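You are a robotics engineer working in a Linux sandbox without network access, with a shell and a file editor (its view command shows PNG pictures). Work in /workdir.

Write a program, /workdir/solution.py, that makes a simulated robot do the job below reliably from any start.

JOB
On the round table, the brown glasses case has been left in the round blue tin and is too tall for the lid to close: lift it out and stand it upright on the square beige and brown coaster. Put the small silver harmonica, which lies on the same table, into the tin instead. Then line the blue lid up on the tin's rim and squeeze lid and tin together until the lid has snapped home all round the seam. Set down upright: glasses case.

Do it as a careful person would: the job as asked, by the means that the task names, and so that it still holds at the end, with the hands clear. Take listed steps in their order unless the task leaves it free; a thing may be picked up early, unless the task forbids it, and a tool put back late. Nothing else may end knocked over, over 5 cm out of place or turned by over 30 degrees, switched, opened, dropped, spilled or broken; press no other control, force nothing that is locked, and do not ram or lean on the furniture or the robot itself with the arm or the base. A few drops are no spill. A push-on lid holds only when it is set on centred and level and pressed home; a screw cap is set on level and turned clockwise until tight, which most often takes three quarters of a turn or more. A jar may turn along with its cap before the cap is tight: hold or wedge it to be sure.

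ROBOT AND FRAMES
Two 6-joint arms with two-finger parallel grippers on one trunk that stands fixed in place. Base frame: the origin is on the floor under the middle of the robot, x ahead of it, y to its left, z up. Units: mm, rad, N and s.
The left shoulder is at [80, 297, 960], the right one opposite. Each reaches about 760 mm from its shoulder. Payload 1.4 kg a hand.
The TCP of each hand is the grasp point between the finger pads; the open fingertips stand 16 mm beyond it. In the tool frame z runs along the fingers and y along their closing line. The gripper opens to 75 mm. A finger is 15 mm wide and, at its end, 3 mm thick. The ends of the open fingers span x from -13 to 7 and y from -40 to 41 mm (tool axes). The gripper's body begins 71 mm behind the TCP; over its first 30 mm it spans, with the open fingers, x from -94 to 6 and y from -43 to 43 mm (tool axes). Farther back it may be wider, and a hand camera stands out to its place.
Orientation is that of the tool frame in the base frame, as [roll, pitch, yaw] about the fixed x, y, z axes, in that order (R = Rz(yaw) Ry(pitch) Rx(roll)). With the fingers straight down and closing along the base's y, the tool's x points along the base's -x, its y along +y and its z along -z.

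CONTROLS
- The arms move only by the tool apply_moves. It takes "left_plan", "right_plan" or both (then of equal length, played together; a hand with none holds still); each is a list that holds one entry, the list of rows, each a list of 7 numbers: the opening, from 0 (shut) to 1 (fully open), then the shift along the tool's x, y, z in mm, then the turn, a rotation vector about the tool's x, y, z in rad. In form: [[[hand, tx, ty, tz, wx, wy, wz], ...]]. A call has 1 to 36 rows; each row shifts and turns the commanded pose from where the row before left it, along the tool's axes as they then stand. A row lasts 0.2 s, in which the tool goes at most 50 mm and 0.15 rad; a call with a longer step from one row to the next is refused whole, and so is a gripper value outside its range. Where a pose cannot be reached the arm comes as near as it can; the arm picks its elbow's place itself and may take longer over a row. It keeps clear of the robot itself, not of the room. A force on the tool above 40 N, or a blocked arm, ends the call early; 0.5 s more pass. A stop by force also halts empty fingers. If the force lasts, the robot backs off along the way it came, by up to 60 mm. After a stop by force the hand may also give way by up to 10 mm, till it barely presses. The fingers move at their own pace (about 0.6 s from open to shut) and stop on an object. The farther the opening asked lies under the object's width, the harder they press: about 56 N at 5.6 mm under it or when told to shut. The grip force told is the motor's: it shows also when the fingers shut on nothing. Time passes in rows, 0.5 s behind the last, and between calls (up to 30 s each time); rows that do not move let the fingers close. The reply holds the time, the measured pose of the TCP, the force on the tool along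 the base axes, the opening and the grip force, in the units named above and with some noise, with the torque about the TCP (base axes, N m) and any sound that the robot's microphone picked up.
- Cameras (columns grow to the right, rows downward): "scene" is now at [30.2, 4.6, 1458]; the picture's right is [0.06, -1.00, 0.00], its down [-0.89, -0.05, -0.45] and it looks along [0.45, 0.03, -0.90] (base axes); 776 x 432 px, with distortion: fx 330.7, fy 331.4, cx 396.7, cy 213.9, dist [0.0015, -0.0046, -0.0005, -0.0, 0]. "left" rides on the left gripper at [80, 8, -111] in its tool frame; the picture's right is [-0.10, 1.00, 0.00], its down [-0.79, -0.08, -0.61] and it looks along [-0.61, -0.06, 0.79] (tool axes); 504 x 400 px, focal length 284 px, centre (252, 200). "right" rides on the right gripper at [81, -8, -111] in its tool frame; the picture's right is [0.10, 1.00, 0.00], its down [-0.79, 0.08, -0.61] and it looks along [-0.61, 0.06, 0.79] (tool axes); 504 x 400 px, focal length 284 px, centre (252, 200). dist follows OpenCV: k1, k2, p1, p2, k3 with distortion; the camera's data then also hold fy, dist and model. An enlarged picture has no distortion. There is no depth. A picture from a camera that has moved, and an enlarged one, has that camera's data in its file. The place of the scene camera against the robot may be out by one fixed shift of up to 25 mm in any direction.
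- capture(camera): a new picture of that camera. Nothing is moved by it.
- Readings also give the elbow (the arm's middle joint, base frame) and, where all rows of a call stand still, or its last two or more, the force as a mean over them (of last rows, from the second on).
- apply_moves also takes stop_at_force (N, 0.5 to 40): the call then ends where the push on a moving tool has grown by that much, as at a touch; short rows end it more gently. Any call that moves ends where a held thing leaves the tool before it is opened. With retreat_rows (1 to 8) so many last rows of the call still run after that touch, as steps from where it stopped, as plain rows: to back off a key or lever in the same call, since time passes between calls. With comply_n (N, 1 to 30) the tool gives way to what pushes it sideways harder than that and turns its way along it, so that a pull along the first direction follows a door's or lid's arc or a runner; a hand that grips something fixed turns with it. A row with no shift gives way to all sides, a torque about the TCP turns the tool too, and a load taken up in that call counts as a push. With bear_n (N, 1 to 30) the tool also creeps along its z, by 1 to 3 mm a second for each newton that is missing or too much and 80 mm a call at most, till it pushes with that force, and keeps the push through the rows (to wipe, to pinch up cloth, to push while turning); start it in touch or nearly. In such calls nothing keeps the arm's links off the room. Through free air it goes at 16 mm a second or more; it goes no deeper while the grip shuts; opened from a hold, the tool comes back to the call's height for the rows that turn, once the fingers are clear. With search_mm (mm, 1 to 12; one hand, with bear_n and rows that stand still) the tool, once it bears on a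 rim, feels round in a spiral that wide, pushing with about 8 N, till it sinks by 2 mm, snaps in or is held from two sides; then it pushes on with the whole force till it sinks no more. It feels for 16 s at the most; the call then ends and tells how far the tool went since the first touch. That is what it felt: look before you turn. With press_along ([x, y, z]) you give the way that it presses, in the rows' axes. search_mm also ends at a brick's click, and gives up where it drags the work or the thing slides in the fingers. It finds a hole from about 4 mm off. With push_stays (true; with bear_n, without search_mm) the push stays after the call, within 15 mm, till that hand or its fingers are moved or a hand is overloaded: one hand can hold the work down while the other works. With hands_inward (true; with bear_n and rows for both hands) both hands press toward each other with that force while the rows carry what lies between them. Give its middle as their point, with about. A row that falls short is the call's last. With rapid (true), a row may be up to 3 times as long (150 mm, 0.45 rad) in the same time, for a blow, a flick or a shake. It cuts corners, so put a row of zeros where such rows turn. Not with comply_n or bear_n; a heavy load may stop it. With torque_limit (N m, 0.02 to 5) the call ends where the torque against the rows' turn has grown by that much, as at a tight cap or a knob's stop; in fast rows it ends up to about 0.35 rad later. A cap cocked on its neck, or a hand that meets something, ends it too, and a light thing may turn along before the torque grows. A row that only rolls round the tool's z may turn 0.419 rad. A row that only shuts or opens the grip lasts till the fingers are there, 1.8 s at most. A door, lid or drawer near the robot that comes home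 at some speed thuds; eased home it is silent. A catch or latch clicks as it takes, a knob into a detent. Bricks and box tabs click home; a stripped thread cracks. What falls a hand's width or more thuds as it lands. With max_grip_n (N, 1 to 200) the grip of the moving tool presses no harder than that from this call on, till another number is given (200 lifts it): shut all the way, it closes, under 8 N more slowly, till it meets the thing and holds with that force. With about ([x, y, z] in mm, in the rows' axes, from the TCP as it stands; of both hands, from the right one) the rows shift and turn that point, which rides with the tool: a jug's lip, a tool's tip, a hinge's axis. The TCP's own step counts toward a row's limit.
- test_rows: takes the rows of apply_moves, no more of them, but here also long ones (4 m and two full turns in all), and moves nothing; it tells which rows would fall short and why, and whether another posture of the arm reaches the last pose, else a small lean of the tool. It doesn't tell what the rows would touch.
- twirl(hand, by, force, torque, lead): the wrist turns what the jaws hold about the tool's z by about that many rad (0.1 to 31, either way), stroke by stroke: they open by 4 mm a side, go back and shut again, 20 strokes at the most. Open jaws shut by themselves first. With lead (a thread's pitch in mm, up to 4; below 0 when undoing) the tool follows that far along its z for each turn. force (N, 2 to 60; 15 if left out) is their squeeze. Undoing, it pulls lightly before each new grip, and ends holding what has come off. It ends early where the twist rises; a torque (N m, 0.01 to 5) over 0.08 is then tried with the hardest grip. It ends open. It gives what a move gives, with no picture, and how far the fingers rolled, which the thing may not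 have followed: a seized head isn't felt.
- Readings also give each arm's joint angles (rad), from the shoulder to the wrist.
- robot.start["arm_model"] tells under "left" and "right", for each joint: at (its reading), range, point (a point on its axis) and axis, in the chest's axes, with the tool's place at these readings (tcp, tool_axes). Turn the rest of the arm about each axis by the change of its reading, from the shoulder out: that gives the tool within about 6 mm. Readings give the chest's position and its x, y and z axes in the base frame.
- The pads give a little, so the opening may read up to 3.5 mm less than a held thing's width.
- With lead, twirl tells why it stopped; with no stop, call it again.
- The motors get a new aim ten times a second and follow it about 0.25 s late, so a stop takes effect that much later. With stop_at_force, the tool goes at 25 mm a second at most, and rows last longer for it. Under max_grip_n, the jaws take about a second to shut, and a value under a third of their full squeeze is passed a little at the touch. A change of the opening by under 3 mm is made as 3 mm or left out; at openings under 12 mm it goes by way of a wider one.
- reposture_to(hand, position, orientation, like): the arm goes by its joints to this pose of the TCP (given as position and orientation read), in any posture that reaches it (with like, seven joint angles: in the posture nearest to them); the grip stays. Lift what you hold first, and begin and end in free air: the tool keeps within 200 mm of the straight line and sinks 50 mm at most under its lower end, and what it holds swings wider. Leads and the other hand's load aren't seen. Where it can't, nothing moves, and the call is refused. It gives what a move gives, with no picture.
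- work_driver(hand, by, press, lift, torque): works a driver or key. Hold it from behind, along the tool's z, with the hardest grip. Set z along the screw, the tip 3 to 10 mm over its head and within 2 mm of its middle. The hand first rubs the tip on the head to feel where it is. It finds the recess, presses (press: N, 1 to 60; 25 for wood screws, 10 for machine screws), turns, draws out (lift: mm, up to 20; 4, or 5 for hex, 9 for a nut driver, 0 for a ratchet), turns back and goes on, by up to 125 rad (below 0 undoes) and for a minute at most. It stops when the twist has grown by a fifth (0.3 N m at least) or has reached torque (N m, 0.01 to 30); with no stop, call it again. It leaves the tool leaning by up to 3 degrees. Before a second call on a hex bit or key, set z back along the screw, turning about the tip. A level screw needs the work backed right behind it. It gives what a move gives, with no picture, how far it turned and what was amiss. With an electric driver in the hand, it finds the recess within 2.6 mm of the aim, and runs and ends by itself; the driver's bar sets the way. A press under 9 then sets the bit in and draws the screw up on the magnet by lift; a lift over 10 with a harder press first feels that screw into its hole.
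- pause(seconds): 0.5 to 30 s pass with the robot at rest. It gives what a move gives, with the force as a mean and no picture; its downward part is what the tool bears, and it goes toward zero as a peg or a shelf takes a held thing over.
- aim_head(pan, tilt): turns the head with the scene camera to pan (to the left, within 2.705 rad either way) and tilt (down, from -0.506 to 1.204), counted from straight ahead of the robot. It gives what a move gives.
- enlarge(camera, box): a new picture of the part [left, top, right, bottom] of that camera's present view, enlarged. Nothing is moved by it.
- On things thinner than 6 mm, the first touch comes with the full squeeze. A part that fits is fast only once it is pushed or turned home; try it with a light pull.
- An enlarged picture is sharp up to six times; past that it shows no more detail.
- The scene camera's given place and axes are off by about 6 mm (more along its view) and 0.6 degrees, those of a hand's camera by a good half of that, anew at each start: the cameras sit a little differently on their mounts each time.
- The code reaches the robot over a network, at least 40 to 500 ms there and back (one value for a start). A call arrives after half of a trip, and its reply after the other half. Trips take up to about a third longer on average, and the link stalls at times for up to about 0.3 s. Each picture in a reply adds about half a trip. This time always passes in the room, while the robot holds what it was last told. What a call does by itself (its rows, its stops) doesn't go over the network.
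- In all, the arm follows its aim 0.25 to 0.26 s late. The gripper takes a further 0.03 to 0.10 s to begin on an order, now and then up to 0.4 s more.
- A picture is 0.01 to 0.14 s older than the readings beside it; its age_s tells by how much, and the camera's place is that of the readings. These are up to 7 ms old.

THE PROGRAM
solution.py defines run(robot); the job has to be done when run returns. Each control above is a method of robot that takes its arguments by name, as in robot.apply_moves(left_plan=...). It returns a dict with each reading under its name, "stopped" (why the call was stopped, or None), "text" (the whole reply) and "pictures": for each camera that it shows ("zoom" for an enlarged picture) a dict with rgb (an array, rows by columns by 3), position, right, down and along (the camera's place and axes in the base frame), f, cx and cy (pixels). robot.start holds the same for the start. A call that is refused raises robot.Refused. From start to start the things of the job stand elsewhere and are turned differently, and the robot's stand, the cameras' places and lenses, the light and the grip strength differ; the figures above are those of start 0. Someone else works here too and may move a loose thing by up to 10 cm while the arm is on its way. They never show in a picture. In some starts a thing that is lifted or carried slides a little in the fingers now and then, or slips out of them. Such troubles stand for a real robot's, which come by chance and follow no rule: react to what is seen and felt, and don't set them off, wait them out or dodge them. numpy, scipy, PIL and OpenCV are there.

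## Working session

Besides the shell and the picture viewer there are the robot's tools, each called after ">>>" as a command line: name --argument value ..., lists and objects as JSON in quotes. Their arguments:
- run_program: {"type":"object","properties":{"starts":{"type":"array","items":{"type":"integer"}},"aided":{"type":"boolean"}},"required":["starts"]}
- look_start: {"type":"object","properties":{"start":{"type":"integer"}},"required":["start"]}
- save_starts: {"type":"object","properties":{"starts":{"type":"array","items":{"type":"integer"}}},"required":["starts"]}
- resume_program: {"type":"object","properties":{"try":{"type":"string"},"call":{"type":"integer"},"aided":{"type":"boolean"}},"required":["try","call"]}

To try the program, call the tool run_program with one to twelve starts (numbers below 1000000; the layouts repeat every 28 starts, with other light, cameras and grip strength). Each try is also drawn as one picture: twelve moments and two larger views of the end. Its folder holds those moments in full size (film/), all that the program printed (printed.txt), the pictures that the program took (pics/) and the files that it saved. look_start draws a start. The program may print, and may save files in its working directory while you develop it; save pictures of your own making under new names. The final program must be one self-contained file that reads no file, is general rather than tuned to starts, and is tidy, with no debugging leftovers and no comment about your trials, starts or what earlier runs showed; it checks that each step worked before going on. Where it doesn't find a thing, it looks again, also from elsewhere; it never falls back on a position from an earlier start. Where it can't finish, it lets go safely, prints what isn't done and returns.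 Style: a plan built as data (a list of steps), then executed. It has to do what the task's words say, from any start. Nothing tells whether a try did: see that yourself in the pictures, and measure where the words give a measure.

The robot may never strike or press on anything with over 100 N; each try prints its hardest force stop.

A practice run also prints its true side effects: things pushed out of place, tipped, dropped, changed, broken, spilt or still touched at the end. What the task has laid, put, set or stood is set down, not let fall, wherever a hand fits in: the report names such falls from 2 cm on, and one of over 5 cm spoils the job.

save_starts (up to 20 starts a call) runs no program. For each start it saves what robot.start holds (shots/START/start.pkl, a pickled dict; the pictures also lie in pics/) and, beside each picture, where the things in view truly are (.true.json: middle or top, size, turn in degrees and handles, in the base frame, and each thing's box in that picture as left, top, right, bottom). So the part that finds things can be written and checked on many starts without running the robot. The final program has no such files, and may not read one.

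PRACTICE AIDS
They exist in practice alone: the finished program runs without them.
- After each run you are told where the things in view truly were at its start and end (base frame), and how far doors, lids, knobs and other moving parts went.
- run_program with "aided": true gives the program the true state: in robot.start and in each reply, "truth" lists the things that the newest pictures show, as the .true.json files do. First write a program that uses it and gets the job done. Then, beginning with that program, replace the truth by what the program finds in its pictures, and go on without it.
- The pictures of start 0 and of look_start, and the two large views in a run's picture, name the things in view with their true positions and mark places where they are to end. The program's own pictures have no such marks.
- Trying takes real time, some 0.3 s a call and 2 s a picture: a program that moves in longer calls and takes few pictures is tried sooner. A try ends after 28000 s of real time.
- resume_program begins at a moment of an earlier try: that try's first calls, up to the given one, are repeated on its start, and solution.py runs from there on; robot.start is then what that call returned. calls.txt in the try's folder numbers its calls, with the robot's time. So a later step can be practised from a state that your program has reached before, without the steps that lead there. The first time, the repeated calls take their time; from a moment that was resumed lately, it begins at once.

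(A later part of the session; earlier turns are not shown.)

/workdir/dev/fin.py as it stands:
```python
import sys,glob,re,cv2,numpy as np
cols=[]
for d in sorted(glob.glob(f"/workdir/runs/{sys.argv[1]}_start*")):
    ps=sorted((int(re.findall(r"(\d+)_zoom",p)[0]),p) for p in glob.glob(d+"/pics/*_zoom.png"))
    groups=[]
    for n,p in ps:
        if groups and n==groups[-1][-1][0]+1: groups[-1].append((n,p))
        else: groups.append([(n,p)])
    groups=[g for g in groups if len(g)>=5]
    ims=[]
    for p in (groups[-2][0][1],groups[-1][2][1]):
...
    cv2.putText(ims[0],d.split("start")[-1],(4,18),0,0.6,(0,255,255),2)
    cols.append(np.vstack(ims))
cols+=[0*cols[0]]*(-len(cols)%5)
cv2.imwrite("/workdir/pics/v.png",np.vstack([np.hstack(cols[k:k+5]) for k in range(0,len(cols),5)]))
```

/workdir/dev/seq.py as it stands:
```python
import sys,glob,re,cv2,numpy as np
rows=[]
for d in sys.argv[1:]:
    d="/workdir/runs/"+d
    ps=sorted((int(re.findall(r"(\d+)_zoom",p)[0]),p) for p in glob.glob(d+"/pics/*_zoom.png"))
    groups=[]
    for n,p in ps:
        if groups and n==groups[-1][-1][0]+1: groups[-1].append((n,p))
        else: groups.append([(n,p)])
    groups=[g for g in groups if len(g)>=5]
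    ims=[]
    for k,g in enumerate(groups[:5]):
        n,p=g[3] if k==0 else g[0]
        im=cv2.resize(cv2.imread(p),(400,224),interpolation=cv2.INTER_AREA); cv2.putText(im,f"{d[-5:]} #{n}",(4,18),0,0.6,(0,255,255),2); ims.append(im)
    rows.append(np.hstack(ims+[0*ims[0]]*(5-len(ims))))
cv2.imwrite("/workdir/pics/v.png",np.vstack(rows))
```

```bash
cd /workdir && md5sum solution.py && cd dev && python3 fin.py 032
```

```text
6e705a02c077eb538b47207f709536e8  solution.py
```

View /workdir/pics/v.png

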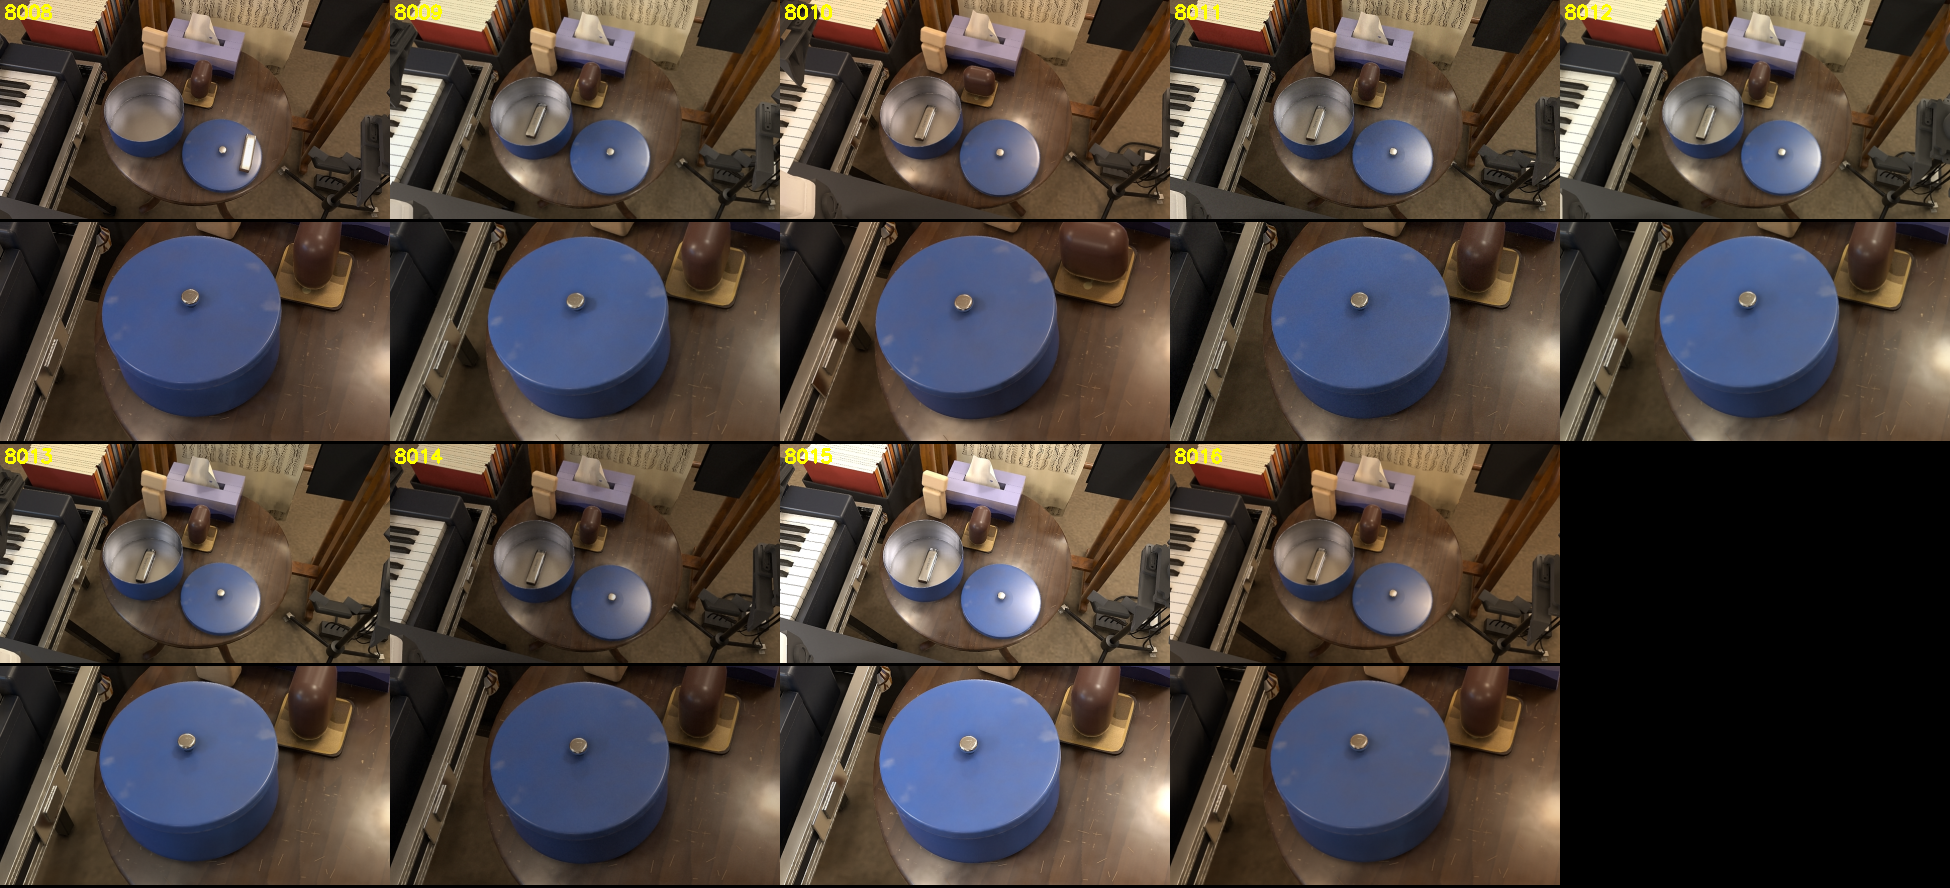

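```bash
cd /workdir/dev && cat fin.py | head -40; ls -d /workdir/*/032* 2>/dev/null | head -20; python3 seq.py 032_start8008; cat $(ls -d /workdir/*/032_start8008)/printed.txt
```

```text
import sys,glob,re,cv2,numpy as np
cols=[]
for d in sorted(glob.glob(f"/workdir/runs/{sys.argv[1]}_start*")):
    ps=sorted((int(re.findall(r"(\d+)_zoom",p)[0]),p) for p in glob.glob(d+"/pics/*_zoom.png"))
    groups=[]
    for n,p in ps:
        if groups and n==groups[-1][-1][0]+1: groups[-1].append((n,p))
        else: groups.append([(n,p)])
    groups=[g for g in groups if len(g)>=5]
    ims=[]
    for p in (groups[-2][0][1],groups[-1][2][1]):
        im=cv2.imread(p); s=390/max(im.shape[:2]); im=cv2.resize(im,None,fx=s,fy=s,interpolation=cv2.INTER_AREA)
        c=np.zeros((222,390,3),np.uint8); im=im[:222]; c[:im.shape[0],:im.shape[1]]=im; ims.append(c)
    cv2.putText(ims[0],d.split("start")[-1],(4,18),0,0.6,(0,255,255),2)
    cols.append(np.vstack(ims))
cols+=[0*cols[0]]*(-len(cols)%5)
cv2.imwrite("/workdir/pics/v.png",np.vstack([np.hstack(cols[k:k+5]) for k in range(0,len(cols),5)]))
/workdir/runs/032_start8008
/workdir/runs/032_start8009
/workdir/runs/032_start8010
/workdir/runs/032_start8011
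/workdir/runs/032_start8012
/workdir/runs/032_start8013
/workdir/runs/032_start8014
/workdir/runs/032_start8015
/workdir/runs/032_start8016
Next: bring the harmonica within easy reach of the tin
Next: stand the glasses case on the coaster
Next: lay the harmonica in the tin
Next: line the lid up and press it home
The job is done.
```

View /workdir/pics/v.png

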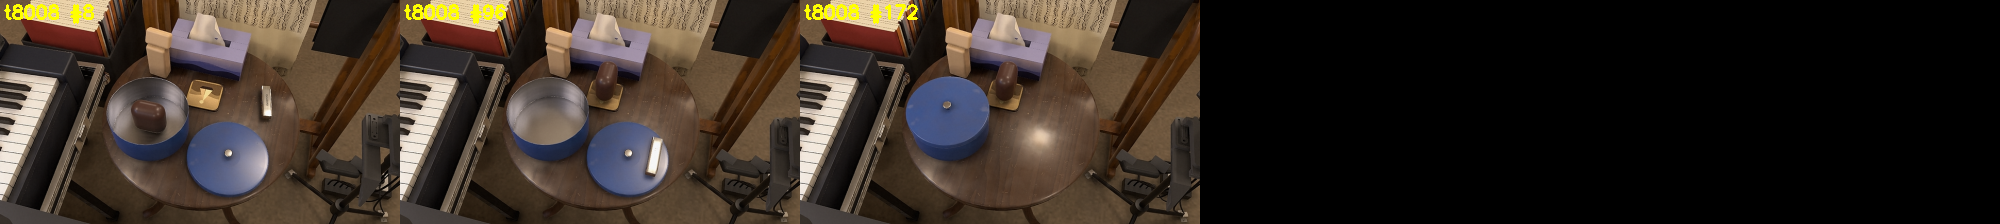

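```bash
cd /workdir/runs/032_start8008; ls pics/*_zoom.png | tr '\n' ' '; echo; ls; python3 - <<'E'
import glob,re,cv2,numpy as np
ps=sorted((int(re.findall(r"(\d+)_zoom",p)[0]),p) for p in glob.glob("pics/*_zoom.png"))
ps=[(n,p) for n,p in ps if 100<n<172]
ims=[]
for n,p in ps[:10]:
    im=cv2.imread(p); s=390/max(im.shape[:2]); im=cv2.resize(im,None,fx=s,fy=s,interpolation=cv2.INTER_AREA)
    c=np.zeros((230,390,3),np.uint8); im=im[:230]; c[:im.shape[0],:im.shape[1]]=im
    cv2.putText(c,str(n),(4,18),0,0.6,(0,255,255),2); ims.append(c)
ims+=[0*ims[0]]*(-len(ims)%5)
cv2.imwrite("/workdir/pics/v.png",np.vstack([np.hstack(ims[k:k+5]) for k in range(0,len(ims),5)]))
E
cd /workdir/dev; cp /workdir/pics/v.png /workdir/pics/v8008.png; python3 seq.py 032_start8016; cat /workdir/runs/032_start8016/printed.txt
```

```text
pics/005_zoom.png pics/006_zoom.png pics/007_zoom.png pics/008_zoom.png pics/009_zoom.png pics/010_zoom.png pics/011_zoom.png pics/012_zoom.png pics/014_zoom.png pics/016_zoom.png pics/021_zoom.png pics/056_zoom.png pics/057_zoom.png pics/058_zoom.png pics/059_zoom.png pics/061_zoom.png pics/062_zoom.png pics/096_zoom.png pics/097_zoom.png pics/098_zoom.png pics/099_zoom.png pics/100_zoom.png pics/101_zoom.png pics/130_zoom.png pics/131_zoom.png pics/132_zoom.png pics/133_zoom.png pics/135_zoom.png pics/136_zoom.png pics/150_zoom.png pics/153_zoom.png pics/156_zoom.png pics/159_zoom.png pics/163_zoom.png pics/166_zoom.png pics/172_zoom.png pics/173_zoom.png pics/174_zoom.png pics/175_zoom.png pics/176_zoom.png 
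calls.txt
film
film.png
pics
printed.txt
solution.py
Next: bring the harmonica within easy reach of the tin
Trouble: the harmonica is not where it was
Next: bring the harmonica within easy reach of the tin
Next: stand the glasses case on the coaster
Next: lay the harmonica in the tin
Next: line the lid up and press it home
The job is done.
```

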